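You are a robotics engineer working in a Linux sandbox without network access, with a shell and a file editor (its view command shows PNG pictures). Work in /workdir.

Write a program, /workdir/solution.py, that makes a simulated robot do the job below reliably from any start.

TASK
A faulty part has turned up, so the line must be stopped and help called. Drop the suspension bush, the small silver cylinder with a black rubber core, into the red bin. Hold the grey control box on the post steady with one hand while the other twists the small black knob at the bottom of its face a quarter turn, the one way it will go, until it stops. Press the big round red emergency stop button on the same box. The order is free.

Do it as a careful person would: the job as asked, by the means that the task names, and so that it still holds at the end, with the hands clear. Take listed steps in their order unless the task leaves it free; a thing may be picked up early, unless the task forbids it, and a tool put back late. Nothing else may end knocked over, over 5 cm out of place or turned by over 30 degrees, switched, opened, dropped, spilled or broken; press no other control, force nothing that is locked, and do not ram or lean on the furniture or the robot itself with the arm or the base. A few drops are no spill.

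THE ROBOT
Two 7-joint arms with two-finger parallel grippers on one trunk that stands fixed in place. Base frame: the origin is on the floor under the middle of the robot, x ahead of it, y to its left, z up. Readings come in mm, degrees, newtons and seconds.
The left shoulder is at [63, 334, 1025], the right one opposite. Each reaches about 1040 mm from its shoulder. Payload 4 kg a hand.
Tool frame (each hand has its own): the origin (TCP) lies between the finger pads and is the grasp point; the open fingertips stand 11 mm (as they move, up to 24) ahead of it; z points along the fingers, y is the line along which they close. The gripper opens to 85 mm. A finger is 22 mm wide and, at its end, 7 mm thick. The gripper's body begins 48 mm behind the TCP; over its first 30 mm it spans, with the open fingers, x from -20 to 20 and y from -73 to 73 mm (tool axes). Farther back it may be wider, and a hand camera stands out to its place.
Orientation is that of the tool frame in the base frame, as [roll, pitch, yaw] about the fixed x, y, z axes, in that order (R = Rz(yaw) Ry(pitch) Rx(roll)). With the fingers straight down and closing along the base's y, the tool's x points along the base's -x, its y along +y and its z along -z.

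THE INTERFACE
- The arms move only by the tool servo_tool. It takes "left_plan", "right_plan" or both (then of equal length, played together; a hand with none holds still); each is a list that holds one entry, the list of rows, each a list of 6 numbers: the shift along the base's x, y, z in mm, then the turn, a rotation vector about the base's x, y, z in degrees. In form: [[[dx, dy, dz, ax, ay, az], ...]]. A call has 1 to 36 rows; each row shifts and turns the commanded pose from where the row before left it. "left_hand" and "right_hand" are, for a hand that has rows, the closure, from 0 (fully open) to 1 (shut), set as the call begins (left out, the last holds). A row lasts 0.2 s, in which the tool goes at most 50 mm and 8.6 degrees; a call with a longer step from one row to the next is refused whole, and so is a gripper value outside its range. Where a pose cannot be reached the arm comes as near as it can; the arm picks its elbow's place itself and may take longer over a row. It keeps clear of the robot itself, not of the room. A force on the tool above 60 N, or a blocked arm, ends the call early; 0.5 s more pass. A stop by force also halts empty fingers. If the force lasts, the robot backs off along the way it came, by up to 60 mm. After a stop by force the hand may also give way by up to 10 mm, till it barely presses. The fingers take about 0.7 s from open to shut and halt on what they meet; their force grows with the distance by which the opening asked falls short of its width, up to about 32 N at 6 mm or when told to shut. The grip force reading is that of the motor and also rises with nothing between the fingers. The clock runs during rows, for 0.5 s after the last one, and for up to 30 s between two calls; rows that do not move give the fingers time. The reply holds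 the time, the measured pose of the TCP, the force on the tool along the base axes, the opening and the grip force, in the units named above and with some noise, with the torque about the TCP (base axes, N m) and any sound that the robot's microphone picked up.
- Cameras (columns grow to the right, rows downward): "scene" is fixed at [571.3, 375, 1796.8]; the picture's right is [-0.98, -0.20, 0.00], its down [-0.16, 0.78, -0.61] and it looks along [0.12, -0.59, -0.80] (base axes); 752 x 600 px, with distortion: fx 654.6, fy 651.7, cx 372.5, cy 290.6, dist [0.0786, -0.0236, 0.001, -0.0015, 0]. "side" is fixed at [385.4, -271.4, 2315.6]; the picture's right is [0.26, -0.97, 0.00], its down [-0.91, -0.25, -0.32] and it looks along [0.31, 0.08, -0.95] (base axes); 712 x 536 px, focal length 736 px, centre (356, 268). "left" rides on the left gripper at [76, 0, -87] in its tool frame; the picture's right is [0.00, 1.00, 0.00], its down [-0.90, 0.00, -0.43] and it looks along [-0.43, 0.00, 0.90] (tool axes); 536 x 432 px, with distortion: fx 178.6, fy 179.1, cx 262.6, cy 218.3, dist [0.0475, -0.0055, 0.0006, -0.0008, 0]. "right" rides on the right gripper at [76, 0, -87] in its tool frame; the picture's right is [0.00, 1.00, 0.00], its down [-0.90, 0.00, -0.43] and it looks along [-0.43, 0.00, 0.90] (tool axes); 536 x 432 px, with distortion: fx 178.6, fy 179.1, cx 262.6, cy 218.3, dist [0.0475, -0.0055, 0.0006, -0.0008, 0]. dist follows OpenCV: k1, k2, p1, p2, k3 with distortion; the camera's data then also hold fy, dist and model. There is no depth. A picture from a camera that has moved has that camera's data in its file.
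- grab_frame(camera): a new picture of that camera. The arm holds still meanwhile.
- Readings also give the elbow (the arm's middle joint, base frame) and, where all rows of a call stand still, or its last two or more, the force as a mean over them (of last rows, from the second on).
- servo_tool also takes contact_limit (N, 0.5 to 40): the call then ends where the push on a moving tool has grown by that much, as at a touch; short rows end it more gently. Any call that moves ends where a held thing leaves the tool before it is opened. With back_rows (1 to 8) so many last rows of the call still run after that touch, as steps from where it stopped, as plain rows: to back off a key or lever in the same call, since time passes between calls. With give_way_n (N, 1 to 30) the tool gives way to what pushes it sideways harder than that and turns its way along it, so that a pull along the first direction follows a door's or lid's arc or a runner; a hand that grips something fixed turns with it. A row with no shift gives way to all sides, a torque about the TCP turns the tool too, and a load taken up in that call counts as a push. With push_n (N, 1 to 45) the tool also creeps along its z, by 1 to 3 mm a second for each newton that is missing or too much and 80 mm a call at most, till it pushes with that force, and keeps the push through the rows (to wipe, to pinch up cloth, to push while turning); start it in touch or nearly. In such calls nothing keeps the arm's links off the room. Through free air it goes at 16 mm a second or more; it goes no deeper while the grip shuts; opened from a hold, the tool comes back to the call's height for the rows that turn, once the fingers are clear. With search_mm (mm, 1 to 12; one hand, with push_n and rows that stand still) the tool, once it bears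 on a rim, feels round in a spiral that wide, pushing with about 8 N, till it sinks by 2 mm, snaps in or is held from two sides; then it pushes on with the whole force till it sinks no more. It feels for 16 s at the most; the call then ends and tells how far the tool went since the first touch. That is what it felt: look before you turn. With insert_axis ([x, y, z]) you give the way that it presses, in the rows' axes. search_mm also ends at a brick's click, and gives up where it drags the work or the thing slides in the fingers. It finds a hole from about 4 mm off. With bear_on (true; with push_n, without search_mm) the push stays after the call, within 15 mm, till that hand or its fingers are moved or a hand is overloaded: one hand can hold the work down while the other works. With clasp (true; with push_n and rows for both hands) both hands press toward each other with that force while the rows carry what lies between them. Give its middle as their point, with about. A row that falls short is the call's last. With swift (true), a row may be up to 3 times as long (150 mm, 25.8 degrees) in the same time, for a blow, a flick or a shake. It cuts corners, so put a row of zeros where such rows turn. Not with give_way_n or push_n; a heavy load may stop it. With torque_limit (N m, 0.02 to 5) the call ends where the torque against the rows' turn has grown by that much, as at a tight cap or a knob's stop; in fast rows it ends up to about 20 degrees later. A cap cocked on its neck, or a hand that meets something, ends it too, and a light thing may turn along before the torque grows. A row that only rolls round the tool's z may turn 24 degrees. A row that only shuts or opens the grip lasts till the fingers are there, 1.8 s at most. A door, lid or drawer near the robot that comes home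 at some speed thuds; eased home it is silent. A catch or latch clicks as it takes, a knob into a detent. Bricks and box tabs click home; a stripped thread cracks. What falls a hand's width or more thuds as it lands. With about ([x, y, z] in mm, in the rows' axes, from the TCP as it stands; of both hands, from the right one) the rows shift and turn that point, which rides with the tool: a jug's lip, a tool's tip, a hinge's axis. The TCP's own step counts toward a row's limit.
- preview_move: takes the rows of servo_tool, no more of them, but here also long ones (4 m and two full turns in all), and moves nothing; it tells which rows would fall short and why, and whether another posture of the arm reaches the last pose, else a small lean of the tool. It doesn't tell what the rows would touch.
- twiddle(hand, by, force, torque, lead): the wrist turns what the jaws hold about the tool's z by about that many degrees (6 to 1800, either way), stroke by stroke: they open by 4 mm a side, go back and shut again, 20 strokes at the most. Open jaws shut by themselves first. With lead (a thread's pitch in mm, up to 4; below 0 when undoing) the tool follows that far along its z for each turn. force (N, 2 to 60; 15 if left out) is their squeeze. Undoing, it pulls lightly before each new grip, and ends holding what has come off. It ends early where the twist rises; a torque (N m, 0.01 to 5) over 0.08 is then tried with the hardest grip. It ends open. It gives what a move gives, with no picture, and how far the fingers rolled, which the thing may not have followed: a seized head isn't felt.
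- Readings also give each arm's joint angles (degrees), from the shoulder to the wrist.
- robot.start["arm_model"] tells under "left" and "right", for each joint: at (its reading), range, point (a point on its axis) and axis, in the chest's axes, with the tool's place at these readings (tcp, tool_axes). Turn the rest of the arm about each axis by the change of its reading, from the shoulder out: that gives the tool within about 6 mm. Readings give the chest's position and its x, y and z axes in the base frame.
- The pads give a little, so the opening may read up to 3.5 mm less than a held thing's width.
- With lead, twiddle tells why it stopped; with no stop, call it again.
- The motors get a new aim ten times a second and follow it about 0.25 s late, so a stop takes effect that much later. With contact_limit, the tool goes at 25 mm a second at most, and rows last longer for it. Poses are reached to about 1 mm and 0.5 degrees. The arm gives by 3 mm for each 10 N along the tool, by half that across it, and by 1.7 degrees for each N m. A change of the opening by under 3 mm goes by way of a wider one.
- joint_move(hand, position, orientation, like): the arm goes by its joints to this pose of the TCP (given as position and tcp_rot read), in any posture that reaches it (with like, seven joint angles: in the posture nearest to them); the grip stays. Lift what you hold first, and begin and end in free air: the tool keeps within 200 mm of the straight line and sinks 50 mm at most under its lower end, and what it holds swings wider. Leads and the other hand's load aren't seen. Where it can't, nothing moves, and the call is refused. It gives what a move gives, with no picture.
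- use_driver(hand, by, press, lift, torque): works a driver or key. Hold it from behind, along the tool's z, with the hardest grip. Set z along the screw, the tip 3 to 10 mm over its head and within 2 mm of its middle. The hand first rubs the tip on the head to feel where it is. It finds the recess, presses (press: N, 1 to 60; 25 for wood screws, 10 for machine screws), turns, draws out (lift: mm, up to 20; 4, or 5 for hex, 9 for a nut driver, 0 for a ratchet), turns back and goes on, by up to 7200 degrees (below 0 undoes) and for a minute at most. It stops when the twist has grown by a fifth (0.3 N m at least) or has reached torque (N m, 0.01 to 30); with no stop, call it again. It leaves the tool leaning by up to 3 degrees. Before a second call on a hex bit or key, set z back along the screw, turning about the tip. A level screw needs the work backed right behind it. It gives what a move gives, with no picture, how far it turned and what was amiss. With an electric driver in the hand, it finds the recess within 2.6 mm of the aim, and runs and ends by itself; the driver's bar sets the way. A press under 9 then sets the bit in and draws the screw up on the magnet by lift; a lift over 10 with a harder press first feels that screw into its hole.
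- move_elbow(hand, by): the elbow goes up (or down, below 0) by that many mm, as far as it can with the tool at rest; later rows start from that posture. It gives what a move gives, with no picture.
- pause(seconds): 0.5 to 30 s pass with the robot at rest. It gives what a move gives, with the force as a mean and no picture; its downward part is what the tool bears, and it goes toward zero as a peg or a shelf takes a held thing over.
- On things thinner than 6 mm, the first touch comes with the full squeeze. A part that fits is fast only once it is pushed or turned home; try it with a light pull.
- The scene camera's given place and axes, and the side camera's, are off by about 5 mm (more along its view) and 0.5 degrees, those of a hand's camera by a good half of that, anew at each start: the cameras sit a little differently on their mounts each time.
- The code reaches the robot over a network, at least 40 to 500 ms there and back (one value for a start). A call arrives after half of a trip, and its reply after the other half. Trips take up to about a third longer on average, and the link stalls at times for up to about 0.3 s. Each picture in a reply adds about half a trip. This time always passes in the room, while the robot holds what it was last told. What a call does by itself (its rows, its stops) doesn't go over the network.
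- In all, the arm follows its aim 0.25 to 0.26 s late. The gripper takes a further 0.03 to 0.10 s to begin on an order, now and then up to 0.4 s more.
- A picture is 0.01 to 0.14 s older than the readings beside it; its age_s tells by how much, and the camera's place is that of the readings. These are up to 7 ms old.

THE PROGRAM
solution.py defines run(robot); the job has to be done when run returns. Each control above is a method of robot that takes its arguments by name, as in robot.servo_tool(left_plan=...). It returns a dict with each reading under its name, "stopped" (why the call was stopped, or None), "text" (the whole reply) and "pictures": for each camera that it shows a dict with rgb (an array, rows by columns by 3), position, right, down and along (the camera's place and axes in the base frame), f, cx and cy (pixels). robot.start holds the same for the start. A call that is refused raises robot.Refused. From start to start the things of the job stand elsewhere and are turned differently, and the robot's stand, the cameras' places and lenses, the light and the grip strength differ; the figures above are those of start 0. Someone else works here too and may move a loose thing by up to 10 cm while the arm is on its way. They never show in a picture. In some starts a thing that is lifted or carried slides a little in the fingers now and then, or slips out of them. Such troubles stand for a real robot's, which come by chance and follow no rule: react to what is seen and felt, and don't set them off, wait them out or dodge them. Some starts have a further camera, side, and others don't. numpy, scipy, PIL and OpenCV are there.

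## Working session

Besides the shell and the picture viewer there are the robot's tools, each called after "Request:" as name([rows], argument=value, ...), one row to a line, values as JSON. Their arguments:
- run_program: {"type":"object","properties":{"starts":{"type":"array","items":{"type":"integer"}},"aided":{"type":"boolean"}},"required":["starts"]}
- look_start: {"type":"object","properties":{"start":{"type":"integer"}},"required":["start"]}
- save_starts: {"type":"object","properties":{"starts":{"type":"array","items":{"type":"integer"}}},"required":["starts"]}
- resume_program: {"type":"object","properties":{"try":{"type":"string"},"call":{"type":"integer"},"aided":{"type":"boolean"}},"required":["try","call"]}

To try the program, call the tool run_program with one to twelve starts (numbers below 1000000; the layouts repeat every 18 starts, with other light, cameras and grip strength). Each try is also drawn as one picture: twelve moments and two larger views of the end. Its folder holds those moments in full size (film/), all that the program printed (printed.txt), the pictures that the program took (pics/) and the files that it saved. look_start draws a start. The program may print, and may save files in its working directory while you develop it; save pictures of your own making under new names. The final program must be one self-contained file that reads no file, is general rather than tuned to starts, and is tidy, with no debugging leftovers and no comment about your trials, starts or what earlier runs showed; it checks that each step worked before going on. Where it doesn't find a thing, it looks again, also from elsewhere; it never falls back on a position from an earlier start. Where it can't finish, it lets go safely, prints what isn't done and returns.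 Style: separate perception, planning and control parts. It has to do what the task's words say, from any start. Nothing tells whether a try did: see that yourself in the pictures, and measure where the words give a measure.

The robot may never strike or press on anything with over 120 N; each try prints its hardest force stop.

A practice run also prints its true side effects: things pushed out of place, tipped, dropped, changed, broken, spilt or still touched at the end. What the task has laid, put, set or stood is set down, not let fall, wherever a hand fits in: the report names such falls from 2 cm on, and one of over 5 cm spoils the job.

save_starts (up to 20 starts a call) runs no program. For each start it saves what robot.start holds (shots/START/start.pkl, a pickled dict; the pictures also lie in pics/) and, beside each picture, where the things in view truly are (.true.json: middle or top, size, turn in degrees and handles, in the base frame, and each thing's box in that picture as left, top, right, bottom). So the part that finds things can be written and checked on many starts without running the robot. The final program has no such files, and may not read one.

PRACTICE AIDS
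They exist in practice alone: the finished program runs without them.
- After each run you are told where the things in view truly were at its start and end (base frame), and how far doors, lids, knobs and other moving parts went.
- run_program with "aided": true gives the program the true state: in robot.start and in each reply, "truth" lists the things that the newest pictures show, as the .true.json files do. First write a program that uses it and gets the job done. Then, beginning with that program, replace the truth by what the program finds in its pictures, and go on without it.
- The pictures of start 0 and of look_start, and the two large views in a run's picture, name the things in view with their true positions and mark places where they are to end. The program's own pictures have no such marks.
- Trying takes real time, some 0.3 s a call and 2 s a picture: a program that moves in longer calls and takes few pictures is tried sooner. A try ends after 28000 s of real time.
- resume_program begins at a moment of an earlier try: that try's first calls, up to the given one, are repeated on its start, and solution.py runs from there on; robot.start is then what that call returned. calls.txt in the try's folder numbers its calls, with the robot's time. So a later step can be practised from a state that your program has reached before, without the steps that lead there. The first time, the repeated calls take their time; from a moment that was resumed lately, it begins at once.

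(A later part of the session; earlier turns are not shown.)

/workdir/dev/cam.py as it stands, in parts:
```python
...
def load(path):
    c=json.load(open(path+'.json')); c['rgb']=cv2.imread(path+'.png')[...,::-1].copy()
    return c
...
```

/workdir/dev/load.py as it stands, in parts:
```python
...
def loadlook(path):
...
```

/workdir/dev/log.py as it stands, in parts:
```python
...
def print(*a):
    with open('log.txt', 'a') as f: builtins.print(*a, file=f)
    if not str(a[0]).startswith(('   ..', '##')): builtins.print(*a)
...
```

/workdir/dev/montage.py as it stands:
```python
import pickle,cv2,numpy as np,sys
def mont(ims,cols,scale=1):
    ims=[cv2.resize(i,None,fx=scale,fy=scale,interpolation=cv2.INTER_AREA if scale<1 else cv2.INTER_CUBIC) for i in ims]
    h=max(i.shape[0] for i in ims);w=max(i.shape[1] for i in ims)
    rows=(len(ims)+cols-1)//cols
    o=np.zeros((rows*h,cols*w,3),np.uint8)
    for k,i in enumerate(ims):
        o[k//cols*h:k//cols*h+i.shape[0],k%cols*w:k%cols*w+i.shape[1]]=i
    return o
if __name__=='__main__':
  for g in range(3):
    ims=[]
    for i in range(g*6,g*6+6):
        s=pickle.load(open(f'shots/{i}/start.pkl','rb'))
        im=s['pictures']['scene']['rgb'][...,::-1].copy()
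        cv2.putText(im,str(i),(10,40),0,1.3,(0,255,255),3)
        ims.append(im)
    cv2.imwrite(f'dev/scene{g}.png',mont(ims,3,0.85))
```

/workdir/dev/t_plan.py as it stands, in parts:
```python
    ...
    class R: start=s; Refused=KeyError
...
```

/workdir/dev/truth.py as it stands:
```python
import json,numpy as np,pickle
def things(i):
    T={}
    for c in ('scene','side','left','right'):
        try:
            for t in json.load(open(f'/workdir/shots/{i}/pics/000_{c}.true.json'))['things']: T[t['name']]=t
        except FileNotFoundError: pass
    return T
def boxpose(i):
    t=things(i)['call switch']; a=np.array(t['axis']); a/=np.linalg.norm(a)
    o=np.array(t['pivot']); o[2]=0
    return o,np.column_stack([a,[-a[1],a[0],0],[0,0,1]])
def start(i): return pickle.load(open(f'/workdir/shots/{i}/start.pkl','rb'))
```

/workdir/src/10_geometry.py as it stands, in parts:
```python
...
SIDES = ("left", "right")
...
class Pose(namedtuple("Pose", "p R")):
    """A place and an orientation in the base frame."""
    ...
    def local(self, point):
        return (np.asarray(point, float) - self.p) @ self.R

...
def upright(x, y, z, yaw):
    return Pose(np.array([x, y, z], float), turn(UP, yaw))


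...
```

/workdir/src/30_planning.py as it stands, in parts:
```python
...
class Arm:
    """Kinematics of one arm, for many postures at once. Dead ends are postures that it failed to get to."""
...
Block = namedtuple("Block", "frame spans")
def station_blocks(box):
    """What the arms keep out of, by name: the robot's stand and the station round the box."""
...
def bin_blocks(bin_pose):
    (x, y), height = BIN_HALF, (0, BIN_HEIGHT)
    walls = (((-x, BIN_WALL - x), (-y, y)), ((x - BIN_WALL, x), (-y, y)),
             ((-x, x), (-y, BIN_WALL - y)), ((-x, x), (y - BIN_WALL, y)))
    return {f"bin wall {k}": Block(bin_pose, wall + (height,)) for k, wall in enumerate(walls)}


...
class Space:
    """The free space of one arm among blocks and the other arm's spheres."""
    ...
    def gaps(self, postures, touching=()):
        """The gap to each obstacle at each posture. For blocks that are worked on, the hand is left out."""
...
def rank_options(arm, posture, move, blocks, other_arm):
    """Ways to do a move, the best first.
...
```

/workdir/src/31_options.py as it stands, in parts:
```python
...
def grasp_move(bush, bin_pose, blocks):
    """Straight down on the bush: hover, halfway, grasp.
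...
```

```bash
cd /workdir; grep -v '^   \.\. [0-9]' runs/022_start218/log.txt | cut -c1-200
```

```text
   .. grab scene 1
   .. grab scene 2
   .. grab side 3
## choice margin 40 score 47 cost 0 gap 127.0 route 2 [[-30, 36, 3, 72, 9, 82, 46], [-105, 38, -56, 108, -30, 36, 96]]
   .. grab right 4
   .. grab right 5
## bin [ 687. -745.  780.] 9 score 0.73 ERR [ 5. -5.] 1
## bush [ 443. -642.  802.] 15 score 0.26 ERR [ 1. -4.] 0
## choice margin 40 score 42 cost 5 gap 115.0 route 2 [[-69, 49, -57, 66, 27, 92, 124], [-69, 60, -51, 78, 34, 72, 121]]
   .. grab right 6
## bin [ 695. -741.  780.] -171 score 0.27 ERR [13. -1.] 1
## bush [ 446. -635.  802.] 15 score 0.38 ERR [4. 3.] 0
   .. grab right 7
## bush [ 446. -636.  802.] 14 score 0.33 ERR [4. 2.] 0
## angle GOT 39.9 15
   .. opts 228 [np.float64(15.2)]
## choice margin 40 score 41 cost 20 gap 54.0 route 3 [[-58, 40, -34, 72, 13, 61, 32], [-56, 50, -29, 84, 18, 40, 30]]
   .. grab right 8
## choice margin 40 score 62 cost 0 gap 92.0 route 3 [[-69, 31, -27, 89, -12, 47, 62], [-64, 47, -25, 95, -12, 25, 67]]
## choice margin 40 score 38 cost 2 gap 99.0 route 2 [[-34, 57, -1, 22, 0, 86, 4], [-34, 57, -1, 22, 0, 86, 4]]
   .. grab scene 9
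   .. grab side 10
## angle CASE side 0 skew -4 pushed True wall 22 tilt 90
   .. grab right 11
## bin [ 682. -744.  780.] -172 score 0.76 ERR [-0. -4.] 0
## bush [ 711. -394.  800.] 0 score -0.18 ERR [137. 278.] 0
   .. grab scene 12
   .. grab side 13
## bin [ 688. -732.  780.] 6 score 0.56 ERR [6. 8.] -2
## bin [ 683. -748.  780.] 8 score 0.66 ERR [ 1. -8.] 0
## bush [ 620. -303.  800.] 0 score 0.02 ERR [ 46. 369.] 0
## choice margin 40 score -20 cost 47 gap 14.0 route 3 [[-4, 30, -2, 83, -10, 56, -134], [-6, 42, -5, 95, -13, 33, -129]]
   .. grab right 14
## bin None
## bush [ 673. -357.  802.] 146 score -0.28 ERR [ 99. 315.] 0
get: the bush is not where it was seen
   .. grab right 15
## bin None
## bush [ 522. -246.  802.] 44 score -0.28 ERR [-52. 426.] 0
   .. grab scene 16
   .. grab side 17
## bin [ 688. -732.  780.] 5 score 0.53 ERR [6. 8.] -3
## bin [ 683. -749.  780.] 9 score 0.63 ERR [ 1. -9.] 1
## bush [ 571. -659.  802.] 97 score 0.22 ERR [-3. 13.] 0
## choice margin 40 score 16 cost 39 gap 57.0 route 3 [[-39, 31, 16, 97, -64, 49, 102], [-45, 47, 7, 103, -87, 39, 132]]
   .. grab right 18
## bin [ 685. -746.  780.] 8 score 0.61 ERR [ 3. -6.] 0
## bush [ 574. -676.  802.] 99 score 0.31 ERR [ 0. -4.] 0
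   .. grab right 19
## bush [ 576. -676.  802.] 99 score 0.25 ERR [ 2. -4.] 0
## angle GOT 40.4 42
   .. opts 298 [np.float64(41.99999999999999)]
## choice margin 40 score 29 cost 33 gap 48.0 route 2 [[-44, 33, 12, 92, -59, 56, 106], [-49, 49, 5, 98, -75, 44, 130]]
   .. grab right 20
## choice margin 40 score 32 cost 10 gap 99.0 route 2 [[-32, 57, 13, 23, -13, 86, 7], [-32, 57, 13, 23, -13, 86, 7]]
   .. grab scene 21
   .. grab side 22
## angle CASE side 0 skew 8 pushed False wall 30 tilt 90
   .. grab right 23
## bin [ 681. -744.  780.] -172 score 0.76 ERR [-1. -4.] 0
## bush [ 712. -394.  800.] 0 score -0.21 ERR [148. 262.] 0
   .. grab scene 24
   .. grab side 25
## bin [ 687. -732.  780.] 6 score 0.54 ERR [5. 8.] -2
## bin [ 682. -748.  780.] 8 score 0.65 ERR [ 0. -8.] -0
## bush [ 620. -303.  800.] 0 score 0.01 ERR [ 56. 353.] 0
## choice margin 40 score -19 cost 47 gap 14.0 route 3 [[1, 29, 6, 84, -15, 57, -131], [-2, 42, 2, 95, -20, 33, -123]]
   .. grab right 26
## bin None
## bush None
get: the bush is not where it was seen
   .. grab right 27
## bin None
## bush [ 526. -250.  802.] 43 score -0.28 ERR [-38. 406.] 0
   .. grab scene 28
   .. grab side 29
## bin [ 683. -733.  780.] 8 score 0.54 ERR [1. 7.] 0
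## bin [ 684. -749.  780.] 9 score 0.62 ERR [ 2. -9.] 1
## bush [ 561. -644.  802.] 107 score 0.25 ERR [-3. 12.] 0
## choice margin 40 score 19 cost 39 gap 59.0 route 3 [[-32, 33, 20, 84, -43, 60, 87], [-37, 46, 12, 94, -56, 42, 105]]
   .. grab right 30
## bin [ 687. -744.  780.] -172 score 0.89 ERR [ 5. -4.] 0
## bush [ 567. -659.  802.] 106 score 0.27 ERR [ 3. -3.] 0
   .. grab right 31
## bush [ 566. -659.  802.] 105 score 0.08 ERR [ 2. -3.] 0
## angle GOT 40.2 28
   .. opts 303 [np.float64(28.3)]
## choice margin 40 score 40 cost 18 gap 56.0 route 3 [[7, 41, 35, 74, 3, 56, -62], [7, 53, 33, 83, 0, 36, -67]]
   .. grab right 32
## choice margin 40 score 62 cost 0 gap 65.0 route 2 [[13, 40, 35, 74, 5, 60, -71], [8, 53, 32, 82, 2, 40, -73]]
## choice margin 40 score 31 cost 1 gap 96.0 route 2 [[-27, 61, 34, 14, -24, 93, -24], [-27, 61, 34, 14, -24, 93, -24]]
   .. grab scene 33
   .. grab side 34
## angle CASE side 3 skew 4 pushed True wall 22 tilt 90
   .. grab right 35
## bin [ 680. -743.  780.] 8 score 0.76 ERR [-2. -3.] 0
## bush [ 624. -565.  802.] 12 score -0.25 ERR [-14.  40.] 0
   .. grab scene 36
   .. grab side 37
## bin [ 686. -732.  780.] 6 score 0.56 ERR [4. 8.] -2
## bin [ 679. -747.  780.] 6 score 0.69 ERR [-3. -7.] -2
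## bush [ 620. -303.  800.] 0 score 0.01 ERR [-18. 302.] 0
## choice margin 40 score -19 cost 46 gap 14.0 route 3 [[1, 29, 6, 84, -15, 56, -133], [-1, 42, 2, 95, -20, 33, -125]]
   .. grab right 38
## bin None
## bush None
get: the bush is not where it was seen
   .. grab right 39
## bin None
## bush [ 527. -238.  800.] 0 score -0.22 ERR [-111.  367.] 0
   .. grab scene 40
   .. grab side 41
## bin [ 684. -733.  780.] 8 score 0.54 ERR [2. 7.] -0
## bin [ 683. -748.  780.] 9 score 0.62 ERR [ 1. -8.] 1
## bush [ 635. -591.  802.] 8 score 0.15 ERR [-3. 14.] 0
## choice margin 40 score 40 cost 19 gap 67.0 route 3 [[4, 40, 16, 79, 37, 55, -93], [6, 55, 20, 86, 41, 38, -109]]
   .. grab right 42
## bin [ 680. -743.  780.] 8 score 0.82 ERR [-2. -3.] 0
## bush [ 634. -605.  802.] 8 score 0.32 ERR [-4.  0.] 0
   .. grab right 43
## bush [ 635. -605.  802.] 8 score 0.33 ERR [-3.  0.] 0
## angle GOT 40.1 42
   .. opts 290 [np.float64(42.099999999999994)]
## choice margin 40 score 43 cost 12 gap 49.0 route 2 [[5, 43, 20, 75, 33, 57, -91], [7, 57, 23, 81, 36, 40, -105]]
   .. grab right 44
## choice margin 40 score 29 cost 13 gap 99.0 route 2 [[-30, 57, 22, 23, -21, 86, 8], [-30, 57, 22, 23, -21, 86, 8]]
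   .. grab scene 45
   .. grab side 46
## angle CASE side 3 skew -1 pushed False wall 29 tilt 90
   .. grab right 47
## bin [ 682. -744.  780.] -172 score 0.77 ERR [-0. -4.] 0
## bush [ 712. -394.  800.] 0 score -0.20 ERR [ 64. 203.] 0
   .. grab scene 48
   .. grab side 49
## bin [ 687. -732.  780.] 7 score 0.56 ERR [5. 8.] -1
## bin [ 681. -747.  780.] 7 score 0.67 ERR [-1. -7.] -1
## bush [ 621. -304.  800.] 0 score 0.00 ERR [-27. 293.] 0
## choice margin 40 score -20 cost 47 gap 14.0 route 3 [[1, 29, 6, 84, -15, 57, -132], [-2, 42, 2, 95, -20, 33, -124]]
   .. grab right 50
## bin None
## bush None
bin_bush: the bush is not where it was seen
   .. grab right 51
## bin None
## bush [ 527. -238.  800.] 0 score -0.24 ERR [-121.  359.] 0
   .. grab scene 52
   .. grab side 53
## bin [ 684. -732.  780.] 8 score 0.55 ERR [2. 8.] -0
## bin [ 683. -748.  780.] 9 score 0.62 ERR [ 1. -8.] 1
## bush [ 645. -584.  802.] 8 score 0.14 ERR [-3. 13.] 0
## choice margin 40 score 35 cost 27 gap 72.0 route 3 [[-6, 41, 9, 68, 23, 63, -78], [-5, 52, 11, 78, 26, 44, -89]]
   .. grab right 54
## bin [ 680. -745.  780.] -172 score 0.96 ERR [-2. -5.] 0
## bush [ 645. -598.  802.] 7 score 0.29 ERR [-3. -1.] 0
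   .. grab right 55
## bush [ 644. -597.  802.] 6 score 0.30 ERR [-4. -0.] 0
## choice margin 40 score 47 cost 9 gap 59.0 route 3 [[-30, 55, 11, 35, -12, 73, 47], [-30, 61, 10, 51, -14, 50, 50]]
   .. grab right 56
## bin [ 684. -744.  780.] 8 score 0.59 ERR [ 2. -4.] 0
## down [-0.22446429  0.35878295  4.00369426]
   .. grab right 57
## bin [ 683. -743.  780.] 8 score 0.56 ERR [ 1. -3.] -0
## bush [ 653. -748.  802.] 101 score 0.31 ERR [-0. -3.] 0
## choice margin 40 score 25 cost 22 gap 133.0 route 2 [[76, 18, 109, 76, -18, 109, -152], [76, 18, 109, 76, -18, 109, -152]]
## choice margin 40 score 47 cost 8 gap 149.0 route 2 [[-31, 51, 10, 26, -11, 86, 45], [-31, 51, 10, 26, -11, 86, 45]]
True True
```

```bash
cd /workdir; export OMP_NUM_THREADS=1 OPENBLAS_NUM_THREADS=1; cat dev/t_plan.py; cat > dev/t_214.py <<'EOF'
exec(open('/workdir/dev/load.py').read())
L=loadlook('/workdir/runs/022_start214/look_015.pkl')
S=start(214%18)
box=L['box']; print(box.p, box.yaw, box.local(L['bush']['centre']), box.local(L['bin'].p))
arms={s:Arm(S,s) for s in SIDES}
q=np.array([-28, 51, 1, 35, 7, 81, -32.])
for name,b,bush in (('est',upright(674,-720,780,80),upright(716,-622,800,0)),('true',L['bin'],upright(*L['bush']['centre'],0))):
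    blocks=station_blocks(box); blocks.update(bin_blocks(b)); blocks['bush']=Block(bush,[(-22,22)]*3)
    m=grasp_move(bush,b,blocks); print(name,len(m.options), b.local(bush.p))
    for o in m.options: R=o.poses[-1].R; print('   yaw',round(np.degrees(np.arctan2(R[1,0],R[0,0]))),'tilt',round(np.degrees(np.arcsin(R[2,0]))),'cost',round(o.cost))
    for s in SIDES:
        ch=rank_options(arms[s],q if s=='right' else np.array(S['left_joint angles']),m,blocks,None)
        print(s,len(ch),[(round(c.score),c.postures[-1].round().tolist()) for c in ch[:3]])
EOF
python dev/t_214.py
```

```text
# kinematic dry run of the whole job with true places
exec(open('/workdir/dev/load.py').read())
from multiprocessing import Pool
import io, contextlib
def sim(i):
    s=start(i); box=truebox(i); T=things(i); out=[]
    binp=upright(*T['parts bin']['centre'][:2],780,T['parts bin']['yaw']); bush=Pose(np.array(T['suspension bush']['centre'],float),np.eye(3))
    class R: start=s; Refused=KeyError
    job=Job(R); st=job.station; st.box,st.bin,st.bush=box,binp,bush; rd=job.link.readings
    def setq(h,q):
        p=h.arm.pose(q); rd[h.side+'_joint angles']=q; rd[h.side+'_position']=p.p
        with warnings.catch_warnings():
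            warnings.simplefilter('ignore'); rd[h.side+'_tcp_rot']=Rotation.from_matrix(p.R).as_euler('xyz',degrees=True)
    def go(name,h,choices,move):
        t=time.time(); notes=[]; globals()['NOTE']=lambda k,v: notes.append(v)
        c,route=plan_route(h.arm,h.posture,h.opening,choices,job.blocks(),job.other(h).spheres)
        dense=np.vstack([np.linspace(a,b,20) for a,b in zip(route,route[1:])]); P=h.arm.chain(dense)[0]
        sp=Space(h.arm,job.blocks(),job.other(h).spheres,move.opening)
        L=box.local(P.p); ln=np.linalg.norm(np.diff(P.p,axis=0),axis=1).sum(); d=np.linalg.norm(P.p[-1]-P.p[0])
        extra=f' minX {L[:,0].min():.0f} maxY {L[:,1].max():.0f} z {L[:,2].min():.0f}-{L[:,2].max():.0f} up {P.R[:,2,2].max():.2f}' if name=='drop' else ''
        out.append(f'   {name:5s} {h.side[0]} sc {c.score:3.0f} cost {c.option.cost:2.0f} gap {sp.gaps(c.postures,move.touching).min():3.0f} slack {h.arm.slack(c.postures).min():2.0f} try {len(notes)} m{notes[-1][0]} n{len(route)} len {ln:4.0f}/{d:4.0f} way {np.abs(np.diff(route,axis=0)).max(1).sum():3.0f} {c.postures[0].round().astype(int).tolist()} {time.time()-t:.0f}s{extra}')
        setq(h,c.postures[0])
    def step(name,move,*more,h=None):
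        h=h or job.best_hand(move,*more); go(name,h,job.choices(h,move),move); return h
    try:
        step('look',look_move(box.point([0,0,1070]),box.R[:,0],180)); step('press',press_move(box))
        tw,ho=twist_move(box,job.blocks(),1,0),hold_move(box)
        plan=plan_twist({k:h.arm for k,h in job.hands.items()},{k:h.posture for k,h in job.hands.items()},tw,ho,job.blocks())
        a,b=(job.hands[k] for k in plan)
        for h in sorted((a,b),key=lambda h:np.linalg.norm(h.pose.p-box.point(KNOB))): go('twist' if h is a else 'hold',h,plan[h.side],tw if h is a else ho)
        h=step('grasp',grasp_move(bush,binp,job.blocks()),set_down_move(binp)); rd[h.side+'_gripper_width']=44
        g=h.pose.shifted(-CARRY_HEIGHT*UP); c=job.choices(h,lift_move(g,box,binp,job.blocks()))[0]; st.bush=None
        out.append(f'   lift  to {box.local(c.option.poses[1].p)[:2].round()} cost {c.option.cost:.0f} dq {np.abs(c.postures[0]-h.posture).max():.0f}'); setq(h,h.arm.solve(Pose(c.option.poses[2].p[None],c.option.poses[2].R[None]),h.posture[None],12)[0][0])
        step('drop',set_down_move(binp),h=h); rd[h.side+'_gripper_width']=85
        for h in job.hands.values(): step('park',retreat_move(h.pose),h=h)
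    except Exception as e: out.append(f'   FAIL {e!r}')
    return f'START {i} ({i%18}) box {box.p[:2].round()} {box.yaw:.0f} bush {box.local(bush.p)[:2].round()} bin {box.local(binp.p)[:2].round()} q {np.round(s["left_joint angles"]).astype(int).tolist()} {np.round(s["right_joint angles"]).astype(int).tolist()}\n'+'\n'.join(out)
for r in Pool(2).imap(sim,[int(a) for a in sys.argv[1:]] or SHOTS): print(r,flush=True)
[502. -92.   0.] 45.00000000000001 [-220.61731573 -510.53109602  800.        ] [-312.54119728 -547.30064864  780.        ]
est 18 [103.80438326 -24.34440422  20.        ]
   yaw 80 tilt -15 cost 56
   yaw 80 tilt -28 cost 41
   yaw 95 tilt -28 cost 57
   yaw -115 tilt 15 cost 73
   yaw -115 tilt 28 cost 50
   yaw -115 tilt 42 cost 48
   yaw -100 tilt 15 cost 70
   yaw -100 tilt 28 cost 43
   yaw -100 tilt 42 cost 32
   yaw -85 tilt 15 cost 73
   yaw -85 tilt 28 cost 50
   yaw -85 tilt 42 cost 48
   yaw 65 tilt -28 cost 57
   yaw 90 tilt -15 cost 59
   yaw 90 tilt -28 cost 52
   yaw -90 tilt 15 cost 72
   yaw -90 tilt 28 cost 45
   yaw -90 tilt 42 cost 42
left 0 []
right 701 [(14, [-11.0, 63.0, 6.0, 52.0, 25.0, 58.0, -84.0]), (13, [-10.0, 65.0, 6.0, 48.0, 24.0, 63.0, -88.0]), (13, [-7.0, 65.0, 16.0, 48.0, 15.0, 62.0, -83.0])]
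true 16 [-95.98058313  24.28430896  20.        ]
   yaw -99 tilt 15 cost 75
   yaw -99 tilt 28 cost 60
   yaw -99 tilt 42 cost 41
   yaw -84 tilt 15 cost 90
   yaw -84 tilt 28 cost 67
   yaw -84 tilt 42 cost 56
   yaw 66 tilt -28 cost 65
   yaw 81 tilt -28 cost 51
   yaw 96 tilt -28 cost 65
   yaw -114 tilt 15 cost 90
   yaw -114 tilt 28 cost 67
   yaw -114 tilt 42 cost 56
   yaw 90 tilt -28 cost 59
   yaw -90 tilt 15 cost 83
   yaw -90 tilt 28 cost 61
   yaw -90 tilt 42 cost 51
left 0 []
right 772 [(3, [-10.0, 63.0, 2.0, 52.0, 30.0, 63.0, 88.0]), (3, [-8.0, 63.0, 8.0, 53.0, 23.0, 61.0, 91.0]), (2, [-12.0, 63.0, -3.0, 52.0, 34.0, 64.0, 86.0])]
```

View /workdir/runs/022_start214/pics/066_side.png

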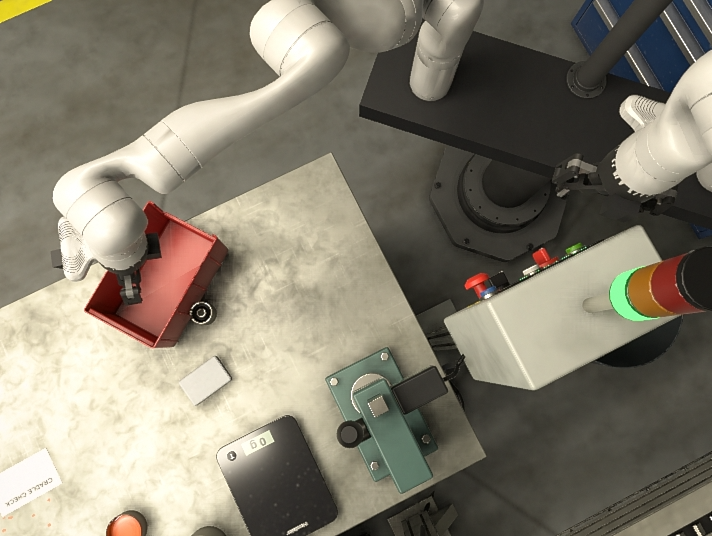

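```bash
cd /workdir; export OMP_NUM_THREADS=1 OPENBLAS_NUM_THREADS=1; cat > dev/t_214.py <<'EOF'
exec(open('/workdir/dev/load.py').read())
L=loadlook('/workdir/runs/022_start214/look_015.pkl')
print(L['known'])
S=start(214%18)
box=Pose(*L['known']['box'])
arms={s:Arm(S,s) for s in SIDES}
q=np.array([-28, 51, 1, 35, 7, 81, -32.])
n=len(L['spheres'][1])//2; other=(L['spheres'][0][:n],L['spheres'][1][:n])
for name,b,bush in (('est',upright(674,-720,780,80),upright(716,-622,800,0)),('est2',upright(681,-694,780,83),upright(716,-622,800,0)),):
    blocks=station_blocks(box); blocks.update(bin_blocks(b)); blocks['bush']=Block(bush,[(-22,22)]*3)
    m=grasp_move(bush,b,blocks); print(name,len(m.options), b.local(bush.p))
    ch=rank_options(arms['right'],q,m,blocks,other)
    print(len(ch))
    sp=Space(arms['right'],blocks,other,85)
    for c in ch[:60:6]:
        g=sp.gaps(c.postures[0])[0]; print(round(c.score), g.min().round(), (['self','other']+list(blocks))[g.argmin()])
EOF
python dev/t_214.py
```

```text
{'box': (array([502., -92.,   0.]), array([[ 0.70710678, -0.70710678,  0.        ],
       [ 0.70710678,  0.70710678,  0.        ],
       [ 0.        ,  0.        ,  1.        ]])), 'bin': (array([ 668.2592, -702.328 ,  780.    ]), array([[-0.14935587,  0.98878351,  0.        ],
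       [-0.98878351, -0.14935587,  0.        ],
       [ 0.        ,  0.        ,  1.        ]])), 'bush': None}
est 18 [103.80438326 -24.34440422  20.        ]
701
14 56.0 bin wall 1
13 56.0 bin wall 1
13 54.0 bin wall 1
12 54.0 bin wall 1
12 56.0 bin wall 1
12 54.0 bin wall 1
11 56.0 bin wall 1
11 57.0 bin wall 1
10 57.0 bin wall 1
9 56.0 bin wall 1
est2 0 [ 75.72874994 -25.96452258  20.        ]
0
```

```bash
cd /workdir; export OMP_NUM_THREADS=1 OPENBLAS_NUM_THREADS=1; cat src/22_things.py; cat dev/build.sh dev/ed.py
```

```text
# ---- The bin and the bush ------------------------------------------------------------

def bin_wall_points(bin_pose, heights):
    """Closely spaced points all round the bin's walls, at each of the heights."""
    return bin_pose.point([[a * BIN_HALF[0], b * BIN_HALF[1], z] for z in heights
                           for a in np.linspace(-1, 1, 15) for b in np.linspace(-1, 1, 23) if 1 in (abs(a), abs(b))])


def red_share(picture, points):
    """Of those points that the picture shows, the part that is at all red."""
    pixels = picture.project(points)
    seen = picture.shows(pixels)
    return (seen & (picture.sample(picture.maps["red"], pixels) > 0.05)).sum() / max(seen.sum(), 1)


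def bin_outline_distance(guesses, points, camera):
    """Signed distance of points from the bin's outline, all cast from the camera onto the bench."""
    corners = np.array([[x * BIN_HALF[0], y * BIN_HALF[1], 0] for x in (-1, 1) for y in (-1, 1)])
    foot = turned_about_z(corners, guesses[:, 2])[..., :2] + guesses[:, None, :2] - camera[:2]
    height = camera[2] - BENCH_HEIGHT
    cast = np.concatenate([foot, foot * height / (height - BIN_HEIGHT)], 1)
    normals = np.concatenate([turned_about_z([EX, EY], guesses[:, 2])[..., :2], unit(foot[..., ::-1] * [1, -1])], 1)
    normals = np.concatenate([normals, -normals], 1)
    extent = (normals @ cast.transpose(0, 2, 1)).max(2)
    return (normals @ (points - camera[:2]).T - extent[..., None]).max(1)


def find_bin_in(picture, near=None):
    """The bin, by fitting its outline to the rim of the red areas.

    The score is the part of that rim that fits, less the part of the bin's long walls that isn't red.
    """
    red = cv2.morphologyEx((picture.maps["red"] > 0.5).astype(np.uint8), cv2.MORPH_OPEN, np.ones((3, 3), np.uint8))
    blobs = []
    for contour in cv2.findContours(red, cv2.RETR_EXTERNAL, cv2.CHAIN_APPROX_NONE)[0]:
        pixels = contour[:, 0].astype(float)
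        middle = picture.at_height(pixels.mean(0), BENCH_HEIGHT + BIN_HEIGHT / 2)[0]
        extent = np.sqrt(cv2.contourArea(contour)) / picture.pixels_per_mm(middle)
        if extent > 25 and np.linalg.norm((middle - (near.p if near else 0))[:2]) < (330 if near else 1400):
            blobs.append((extent, middle, pixels[picture.shows(pixels)]))
    if not blobs:
        return None
    extent, middle, _ = max(blobs, key=lambda blob: blob[0])
    pixels = np.vstack([blob[2] for blob in blobs if np.linalg.norm(blob[1] - middle) < 260])
    if extent < 70 or len(pixels) < 40:
        return None
    points = picture.at_height(pixels[::max(1, len(pixels) // 200)], BENCH_HEIGHT)[:, :2]
    points = points[np.isfinite(points[:, 0])]

    def scores(guesses, tolerance):
        distance = bin_outline_distance(guesses, points, picture.camera.p) / tolerance
        value = (np.exp(-0.5 * distance ** 2) - 0.5 * np.clip(distance - 1, 0, 4)).mean(1)
        if near:
            value -= np.linalg.norm(guesses[:, :2] - near.p[:2], axis=1) / 4000
            value -= 0.15 * np.sin(np.radians(guesses[:, 2] - near.yaw)) ** 2
        return value

    shifts = np.arange(-120, 121, 20)
    grid = np.stack(np.meshgrid(middle[0] + shifts, middle[1] + shifts, np.arange(0, 180, 10)), -1).reshape(-1, 3)
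    rough = np.concatenate([scores(part, 16) for part in np.array_split(grid, 12)])
    tolerance = 2.0 + 1.2 / picture.pixels_per_mm(middle)
    walls = [[x, y, z] for x in (-62, 62) for y in np.linspace(-105, 105, 15) for z in (15, 60, 105)]
    finds = []
    for guess in list(grid[np.argsort(-rough)[:5]]) + ([np.append(near.p[:2], near.yaw)] if near else []):
        guess = climb(lambda g: scores(g, 9), guess, (14, 14, 7), 3)[0]
        (x, y, yaw), score = climb(lambda g: scores(g, tolerance), guess, (6, 6, 3), 5)
        pose = upright(x, y, BENCH_HEIGHT, yaw)
        finds.append(Find(pose, score - max(0, 0.9 - red_share(picture, pose.point(walls)))))
    best = max(finds, key=lambda find: find.score)
    in_view = picture.shows(picture.project(bin_wall_points(best.pose, (0, BIN_HEIGHT)))).mean()
    return best if in_view > 0.19 else None


def view_from_above(picture, frame, spans, height, pitch):
    """The picture cast onto a level plane: the grid's points, their colours, and which are seen well."""
    x, y = np.meshgrid(np.arange(*spans[0], pitch), np.arange(*spans[1], pitch))
    points = frame.point(np.stack([x, y, 0 * x], -1))
    points[..., 2] = height
    pixels = picture.project(points)
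    clear = (unit(picture.camera.p - points)[..., 2] > 0.4) & (picture.pixels_per_mm(points) > 0.35)
    return points, picture.sample(picture.rgb, pixels), picture.shows(pixels) & clear


def find_standing_bush_in(picture, frame, spans):
    """The best finds of an upright bush, by its top: hole, steel tube, rubber and steel sleeve, ring within ring."""
    points, rgb, seen = view_from_above(picture, frame, spans, BENCH_HEIGHT + BUSH_LENGTH, 1.0)
    if not seen.any():
        return []
    grey = np.log(rgb.mean(2) + 25).astype(np.float32)
    half = BUSH_RADIUS + 4
    radius = np.hypot(*np.meshgrid(*[np.arange(-half, half + 1)] * 2))
    rings = np.interp(radius, [0, 4.5, 5.5, 7.5, 8.5, 19.5, 20.5, 22, 23], [-0.3, -0.3, 1, 1, 0, 0, 1, 1, 0.75])
    blur = 0.75 / float(np.median(picture.pixels_per_mm(points[seen])))
    rings = cv2.GaussianBlur(rings.astype(np.float32), (0, 0), blur)
    disc, core = (radius <= half).astype(np.float32), (radius <= 15).astype(np.float32)

    def likeness(mask):
        mask = mask / mask.sum()
        wanted = (rings - (rings * mask).sum()) * mask
        mean = cv2.filter2D(grey, -1, mask)
        spread = np.maximum(cv2.filter2D(grey * grey, -1, mask) - mean * mean, 0) + 0.003
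        return cv2.filter2D(grey, -1, wanted) / np.sqrt(spread * (wanted * rings).sum())

    colour = cv2.filter2D(np.ptp(rgb, axis=2) / (rgb.max(2) + 25), -1, core / core.sum())
    score = (0.6 * likeness(disc) + 0.4 * likeness(core)) * ramp(colour, 0.45, 0.25) * seen
    peaks = (score > 0.3) & (score == cv2.dilate(score, disc.astype(np.uint8)))
    return [Find(Pose(top - UP * BUSH_LENGTH / 2, np.eye(3)), value) for top, value in zip(points[peaks], score[peaks])]


def lying_bush_scores(picture, shade, guesses, gap):
    """How well each guess (x, y, yaw) fits a lying bush.

    That has four clear sides on plain ground, a shaded round body, and a glint along it or a dark end.
    """
    middle = np.column_stack([guesses[:, :2], np.full(len(guesses), BENCH_HEIGHT + BUSH_RADIUS)])
    axis = turned_about_z([EX], guesses[:, 2])[:, 0]
    view = unit(picture.camera.p - middle)
    along = (view * axis).sum(1)
    facing = unit(view - along[:, None] * axis)
    frames = np.stack([axis * np.where(along < 0, -1, 1)[:, None], facing, np.cross(axis, facing)], 1)

    def on_cylinder(lengths, angles, radius=BUSH_RADIUS):
        length, angle = np.meshgrid(lengths, np.radians(angles), indexing="ij")
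        local = np.stack([length, radius * np.cos(angle), radius * np.sin(angle)], -1)
        return middle[:, None, None] + (local.reshape(-1, 3) @ frames).reshape((-1,) + local.shape)

    def shades(points):
        return picture.sample(shade, np.clip(picture.project(points), 0, picture.size - 1))

    def contrast(first, second):
        return np.linalg.norm(first - second, axis=-1)

    half, arc, circle = BUSH_LENGTH / 2, np.degrees(np.arcsin(np.linspace(-0.85, 0.85, 9))), np.arange(0, 360, 30)
    inner = np.linspace(gap - half, half - gap, 5)
    body = shades(on_cylinder(np.concatenate([[-half - gap], inner, [half + gap]]), arc))
    steps = contrast(body[:, 1:], body[:, :-1])
    within, beyond = (shades(on_cylinder(inner, (-86, 86), BUSH_RADIUS + k * gap)) for k in (-1, 1))
    sides = np.sqrt(contrast(within, beyond) * np.where((within - beyond).sum(3) < 0, 1, 0.3)).mean((1, 2)) ** 2
    light = body[:, 1:-1].mean(3)
    flanks = np.maximum(np.minimum.accumulate(light, 2), np.minimum.accumulate(light[..., ::-1], 2)[..., ::-1])
    glint = (light - flanks).max(2).min(1)
    is_round = ramp(np.median(np.abs(np.diff(light, axis=2)), (1, 2)), 0.012, 0.04)
    around = shades(middle[:, None] + turned_about_z([50 * EX], circle)[:, 0])
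    ground = np.median(around, 1, keepdims=True)
    darkness = ground.mean((1, 2)) - shades(on_cylinder([half], circle, 14)).mean((1, 2, 3))
    end_shows = ramp(np.abs(along), 0.25, 0.45)
    marking = np.maximum(0.5 * glint, 0.2 * darkness * end_shows)
    cues = np.column_stack([np.sqrt(steps[:, [0, -1]]).mean(2) ** 2, sides, marking])
    noise = steps[:, 1:-1].mean((1, 2)) + 0.3 * np.minimum(np.median(contrast(around, ground), 1), 1) + 0.07
    whole = picture.shows(picture.project(on_cylinder((-half, half), (-80, 0, 80)))).all((1, 2))
    end_fits = 1 - 0.5 * end_shows * ramp(darkness, 0.5, 0.1)
    return whole * is_round * end_fits / (1 + noise * (1 / (cues + 1e-6)).mean(1))


def find_lying_bush_in(picture, frame, spans):
    """The best finds of a bush on its side."""
    points, rgb, seen = view_from_above(picture, frame, spans, BENCH_HEIGHT + BUSH_RADIUS, 5.0)
    level = np.log(rgb + 25).astype(np.float32)
    busy = (cv2.blur(level * level, (7, 7)) - cv2.blur(level, (7, 7)) ** 2).sum(2) > 0.004
    places = points[busy & seen][:, :2]
    if not len(places):
        return []
    scale = float(np.median(picture.pixels_per_mm(points[seen])))
    sharp = np.log(picture.rgb + 25).astype(np.float32)
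    soft = cv2.GaussianBlur(sharp, (0, 0), 1.2 * scale)
    grid = np.vstack([np.column_stack([places, np.full(len(places), yaw)]) for yaw in range(0, 180, 15)])
    rough = np.concatenate([lying_bush_scores(picture, soft, part, 4.5)
                            for part in np.array_split(grid, len(grid) // 3000 + 1)])
    finds = []
    for _ in range(12):
        guess = grid[np.argmax(rough)]
        alike = np.abs(np.cos(np.radians(grid[:, 2] - guess[2]))) > 0.7
        rough[alike & (np.linalg.norm(grid[:, :2] - guess[:2], axis=1) < 20)] = 0
        (x, y, yaw), score = climb(lambda g: lying_bush_scores(picture, sharp, g, 1 + 1 / scale), guess, (4, 4, 9), 4)
        finds.append(Find(Pose(np.array([x, y, BENCH_HEIGHT + BUSH_RADIUS]), turn(UP, yaw) @ turn(EY, 90)), score))
    return finds


#!/bin/bash
# dev build with logging; "final" strips it
cd /workdir
if [ "$1" = final ]; then cat src/*.py | grep -v -E '^\s*(LOG|NOTE|START)\(' > solution.py
else cat src/*.py dev/log.py $1 > solution.py; fi
python3 -m py_compile solution.py && wc -l solution.py; rm -rf __pycache__
def sub(path, old, new, count=1):
    s=open(path).read(); assert old in s, (path, old); open(path,'w').write(s.replace(old,new,count))
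def cut(path, a, b, new):
    s=open(path).read(); i=s.index(a); j=s.index(b,i) if b else len(s); open(path,'w').write(s[:i]+new+s[j:])
```

```bash
cd /workdir; cat src/20_picture.py src/21_box.py
```

```text
# ======================================================================================
# Perception
# ======================================================================================

def ramp(value, low, high):
    return np.clip((value - low) / (high - low), 0, 1)


class Picture:
    """A picture with its camera's geometry and maps of the colours that matter.

    The spheres (centres, radii) cover the robot's arms: what lies behind them counts as unseen.
    """

    def __init__(self, name, data, spheres):
        self.name = name
        self.camera = Pose(np.array(data["position"], float),
                           np.column_stack([data["right"], data["down"], data["along"]]).astype(float))
        self.focal = np.array([data["f"], data.get("fy", data["f"])], float)
        self.centre = np.array([data["cx"], data["cy"]], float)
        self.lens = np.array(data.get("dist", np.zeros(5)), float)
        rgb = cv2.GaussianBlur(np.asarray(data["rgb"], np.float32), (0, 0), 0.5)
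        self.size = np.array(rgb.shape[1::-1])
        self.rgb = rgb * self._white_balance(rgb)
        self.grey = self.rgb.mean(2)
        r, g, b = np.moveaxis(self.rgb, 2, 0)
        scale = self.rgb.max(2) + 12
        self.maps = {
            "red": ramp((r - np.maximum(g, b)) / scale, 0.15, 0.35) * ramp((g - b) / scale, 0.26, 0.14),
            "yellow": ramp((np.minimum(r, g) - b) / scale, 0.15, 0.45) * ramp((g - r) / scale, 0.15, 0.05),
            "green": ramp((g - np.maximum(r, b)) / scale, 0.08, 0.25),
            "blue": ramp((b - r) / scale, 0.15, 0.35) * ramp((b - g) / scale, 0.04, 0.14),
        }
        self.maps["plain"] = (1 - np.max(list(self.maps.values()), 0)) * ramp(self.grey, 35, 70)
        self.unhidden = self._unhidden(*spheres)

    def behind(self, spheres, colour):
        """This picture, with all of a colour that some more spheres cover counted as unseen."""
        picture = copy.copy(self)
        picture.unhidden = self.unhidden * np.maximum(self._unhidden(*spheres), self.maps[colour] < 0.5)
        return picture

    def _unhidden(self, centres, radii):
        pixels = np.stack(np.meshgrid(*[np.arange(2, extent, 4) for extent in self.size]), -1)
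        offsets = centres - self.camera.p
        tangents = (offsets ** 2).sum(1) - radii ** 2
        hidden = (self.rays(pixels) @ offsets[tangents > 200].T > np.sqrt(tangents[tangents > 200])).any(1)
        return cv2.resize((~hidden).reshape(pixels.shape[:2]).astype(np.float32), self.grey.shape[::-1])

    @staticmethod
    def _white_balance(rgb):
        pixels = rgb[::4, ::4].reshape(-1, 3)
        top = pixels.max(1)
        neutral = pixels[(top > 40) & (top < 245) & (pixels.min(1) > 0.65 * top)]
        if len(neutral) < 100:
            return np.ones(3, np.float32)
        return np.median(neutral.mean(1, keepdims=True) / neutral, 0).astype(np.float32)

    def project(self, points, camera=None):
        """Pixels of points; those behind the camera or far to its side land outside the picture."""
        local = (camera or self.camera).local(points)
        depth = np.maximum(local[..., 2], np.hypot(local[..., 0], local[..., 1]) / 2.2 + 1e-6)
        x, y = local[..., 0] / depth, local[..., 1] / depth
        k1, k2, p1, p2, k3 = self.lens
        square = x * x + y * y
        gain = 1 + square * (k1 + square * (k2 + square * k3))
        bent = [x * gain + 2 * p1 * x * y + p2 * (square + 2 * x * x),
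                y * gain + 2 * p2 * x * y + p1 * (square + 2 * y * y)]
        return np.stack(bent, -1) * self.focal + self.centre

    def rays(self, pixels):
        matrix = np.array([[self.focal[0], 0, self.centre[0]], [0, self.focal[1], self.centre[1]], [0, 0, 1]])
        flat = cv2.undistortPoints(np.array(pixels, float).reshape(-1, 1, 2), matrix, self.lens).reshape(-1, 2)
        return unit(np.column_stack([flat, np.ones(len(flat))]) @ self.camera.R.T)

    def at_height(self, pixels, height):
        """Where the lines of sight of pixels meet a level plane; NaN where they don't."""
        rays = self.rays(pixels)
        reach = (height - self.camera.p[2]) / (rays[:, 2] + 1e-12)
        return self.camera.p + rays * np.where(reach > 0, reach, np.nan)[:, None]

    def pixels_per_mm(self, points):
        return self.focal[0] / np.maximum(self.camera.local(points)[..., 2], 1)

    def shows(self, pixels):
        return np.all((pixels >= 2) & (pixels <= self.size - 3), -1) & (self.sample(self.unhidden, pixels) > 0.9)

    @staticmethod
    def sample(image, pixels):
        """Interpolated values of an image at any array of pixels; zero outside it."""
        shape = pixels.shape[:-1]
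        flat = pixels.reshape(-1, 2).astype(np.float32)
        padded = np.vstack([flat, np.zeros((-len(flat) % 256, 2), np.float32)]).reshape(-1, 256, 2)
        values = cv2.remap(image, padded, None, cv2.INTER_LINEAR)
        return values.reshape((-1,) + image.shape[2:])[:len(flat)].reshape(shape + image.shape[2:])


Find = namedtuple("Find", "pose score")


def turned_about_z(points, yaws):
    """Each of the points at each of the yaws."""
    spins = Rotation.from_rotvec(np.outer(yaws, UP), degrees=True).as_matrix()
    return np.asarray(points, float) @ spins.transpose(0, 2, 1)


def climb(scores, guess, steps, rounds):
    """Search ever finer grids round a guess; scores rates an array of guesses at once."""
    grid = np.stack(np.meshgrid(*[np.linspace(-1, 1, 5)] * len(steps)), -1).reshape(-1, len(steps))
    for done in range(rounds):
        guesses = guess + grid * np.array(steps) * 0.6 ** done
        values = scores(guesses)
        guess = guesses[np.argmax(values)]
    return guess, values.max()


# ---- The control box -----------------------------------------------------------------

def face_spots():
    """Coloured spots of the box: (colour, place in the box frame, weight, lies flat on the face)."""
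    spots = [("red", STOP_BUTTON + [-31, y, z], 0.5, False) for y, z in ((-8, 0), (8, 0), (0, 9), (0, -9))]
    spots += [("red", MAINS_SWITCH + [x, 0, z], 0.5, False) for x, z in ((-28, 14), (-28, -8), (-12, 12), (-12, -8))]
    spots += [("yellow", STOP_BUTTON + [-1, y, z], 0.3, True) for y, z in ((-26, 0), (26, 0), (0, 26), (0, -26))]
    spots += [("yellow", MAINS_SWITCH + [-1, y, z], 0.3, True) for y in (-24, 24) for z in (-24, 24)]
    spots += [("green", [-10, 70, 1150], 1.0, False), ("blue", [-10, -70, 1150], 1.0, False)]
    spots += [("green", [-3, y, 1215], 0.3, True) for y in (-55, -28, 0, 28, 55)]
    spots += [("plain", [0, y, z], 0.15, True) for y in (-95, 95) for z in (960, 1010, 1120, 1215)]
    spots += [("plain", [30, y, z], 0.1, False) for y in (-100, 100) for z in (970, 1060, 1150, 1240)]
    spots += [("green", [58, 0, 1392], 0.8, False)]
    return spots


def find_box_in(picture):
    """The box's rough place, from the pattern of coloured spots round any small red blob."""
    colours, places, weights, flat = map(np.array, zip(*face_spots()))
    _, _, stats, middles = cv2.connectedComponentsWithStats((picture.maps["red"] > 0.5).astype(np.uint8))
    best = None
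    for anchor, area in zip(picture.at_height(middles, STOP_BUTTON[2])[1:], stats[1:, cv2.CC_STAT_AREA]):
        scale = picture.pixels_per_mm(anchor)
        if not np.linalg.norm(anchor[:2]) < 1500 or not 12 < np.sqrt(area) / scale < 95 or area < 12:
            continue
        maps = {name: cv2.GaussianBlur(picture.maps[name], (0, 0), min(4 * scale, 4)) for name in set(colours)}

        def scores(guesses):
            origins = np.column_stack([guesses[:, :2], np.zeros(len(guesses))])
            pixels = picture.project(origins[:, None] + turned_about_z(places, guesses[:, 2]))
            facing = (unit(origins + STOP_BUTTON - picture.camera.p) * turned_about_z([EX], guesses[:, 2])[:, 0]).sum(1)
            seen = np.where(flat, ramp(facing, 0, 0.2)[:, None], ramp(facing, -0.35, -0.1)[:, None]) * weights
            return sum((picture.sample(image, pixels[:, colours == name]) * seen[:, colours == name]).sum(1)
                       for name, image in maps.items())

        yaws = np.arange(0, 360, 4.0)
        for part in (STOP_BUTTON - 27 * EX, MAINS_SWITCH - 16 * EX):
            guesses = np.column_stack([(anchor - turned_about_z([part], yaws)[:, 0])[:, :2], yaws])
            (x, y, yaw), score = climb(scores, guesses[np.argmax(scores(guesses))], (16, 16, 8), 6)
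            if best is None or score > best.score:
                best = Find(upright(x, y, 0, yaw), score)
    return best


def face_edges():
    """Points on the face's clear outlines, their outward normals, and which are yellow inside."""
    points, normals, yellow = [], [], []

    def rectangle(middle, half, is_yellow):
        for across, along, reach, length in ((EY, UP, *half), (UP, EY, *half[::-1])):
            for sign in (-1, 1):
                for offset in np.linspace(4 - length, length - 4, int(length / 2.5)):
                    points.append(middle + sign * reach * across + offset * along)
                    normals.append(sign * across)
                    yellow.append(is_yellow)

    rectangle(MAINS_SWITCH - 1.5 * EX, (30.0, 30.0), True)
    rectangle(np.array([-2.0, 0.0, 1215.0]), (74.0, 21.0), False)
    for angle in np.arange(0, 360, 7.5):
        normals.append(turn(EX, angle) @ EY)
        points.append(STOP_BUTTON - 1.0 * EX + 32.0 * normals[-1])
        yellow.append(True)
    return np.array(points), np.array(normals), np.array(yellow)


MOUNT_ERROR = (2.0, 2.0, 3.5, 0.25, 0.25, 0.25)


def mounted(camera, error):
    """A camera's pose, corrected by a shift (mm) and a turn (degrees) in its own axes."""
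    return Pose(camera.point(error[:3]), camera.R @ Rotation.from_rotvec(error[3:], degrees=True).as_matrix())


def match_edges(picture, camera, box, reach):
    """The face's edges found within reach (pixels): their box points, pixels and pixel normals."""
    points, normals, yellow = face_edges()
    pixels = picture.project(box.point(points), camera)
    along = picture.project(box.point(points + np.cross(EX, normals)), camera) - pixels
    outward = picture.project(box.point(points + normals), camera) - pixels
    across = unit(along[:, ::-1] * [1, -1] + 1e-9)
    across *= np.sign((across * outward).sum(1))[:, None]
    offsets = np.arange(-reach - 1, reach + 1.01, 0.25)
    rgb = picture.sample(picture.rgb, pixels[:, None] + offsets[:, None] * across[:, None])
    profile = np.where(yellow[:, None], rgb[..., 2] - rgb[..., 1], (rgb[..., 0] + rgb[..., 2]) / 2)
    slope = profile[:, 8:] - profile[:, :-8]
    peak = slope.max(1)
    near = np.abs(offsets[4:-4] - offsets[4:-4][slope.argmax(1), None]) <= 1.25
    weight = np.maximum(slope - 0.6 * peak[:, None], 0) * near + 1e-9
    found = pixels + across * ((weight @ offsets[4:-4]) / weight.sum(1))[:, None]
    within, beyond = found - 2.0 * across, found + 2.5 * across
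    good = (peak > 14) & picture.shows(found) & (picture.sample(picture.maps["plain"], beyond) > 0.5)
    good &= ~yellow | (picture.sample(picture.maps["yellow"], within) > 0.5)
    return points[good], found[good], across[good]


def fit_box(pictures, touch, guess):
    """The box's exact pose from the hands' pictures, allowing for the errors of the cameras' mounts.

    The touch, if there is one, is a point felt on the front of the stop button. The score is the
    number of edge points that fit in the last picture.
    """
    state = np.concatenate([guess.p, [guess.yaw], np.zeros(12)])

    def cameras(state):
        return [mounted(p.camera, state[4:].reshape(2, 6)[SIDES.index(p.name)]) for p in pictures]

    def misses(state):
        box = upright(*state[:4])
        return [((picture.project(box.point(points), camera) - found) * across).sum(1)
                for picture, camera, (points, found, across) in zip(pictures, cameras(state), matches)]

    def residuals(state):
        miss = np.concatenate(misses(state)) / (0.15 * reach)
        robust = np.sign(miss) * np.sqrt(np.log1p(miss ** 2))
        felt = [] if touch is None else [upright(*state[:4]).local(touch)[0] + STOP_FRONT]
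        return np.concatenate([0.25 * robust, felt, state[4:] / np.tile(MOUNT_ERROR, 2), [state[2] / 1.5]])

    for reach in (7, 4, 2.5):
        matches = [match_edges(p, camera, upright(*state[:4]), reach) for p, camera in zip(pictures, cameras(state))]
        if len(matches[-1][0]) < 20:
            return Find(guess, 0)
        state = least_squares(residuals, state, max_nfev=25).x
    return Find(upright(*state[:4]), int((np.abs(misses(state)[-1]) < 0.8).sum()))
```

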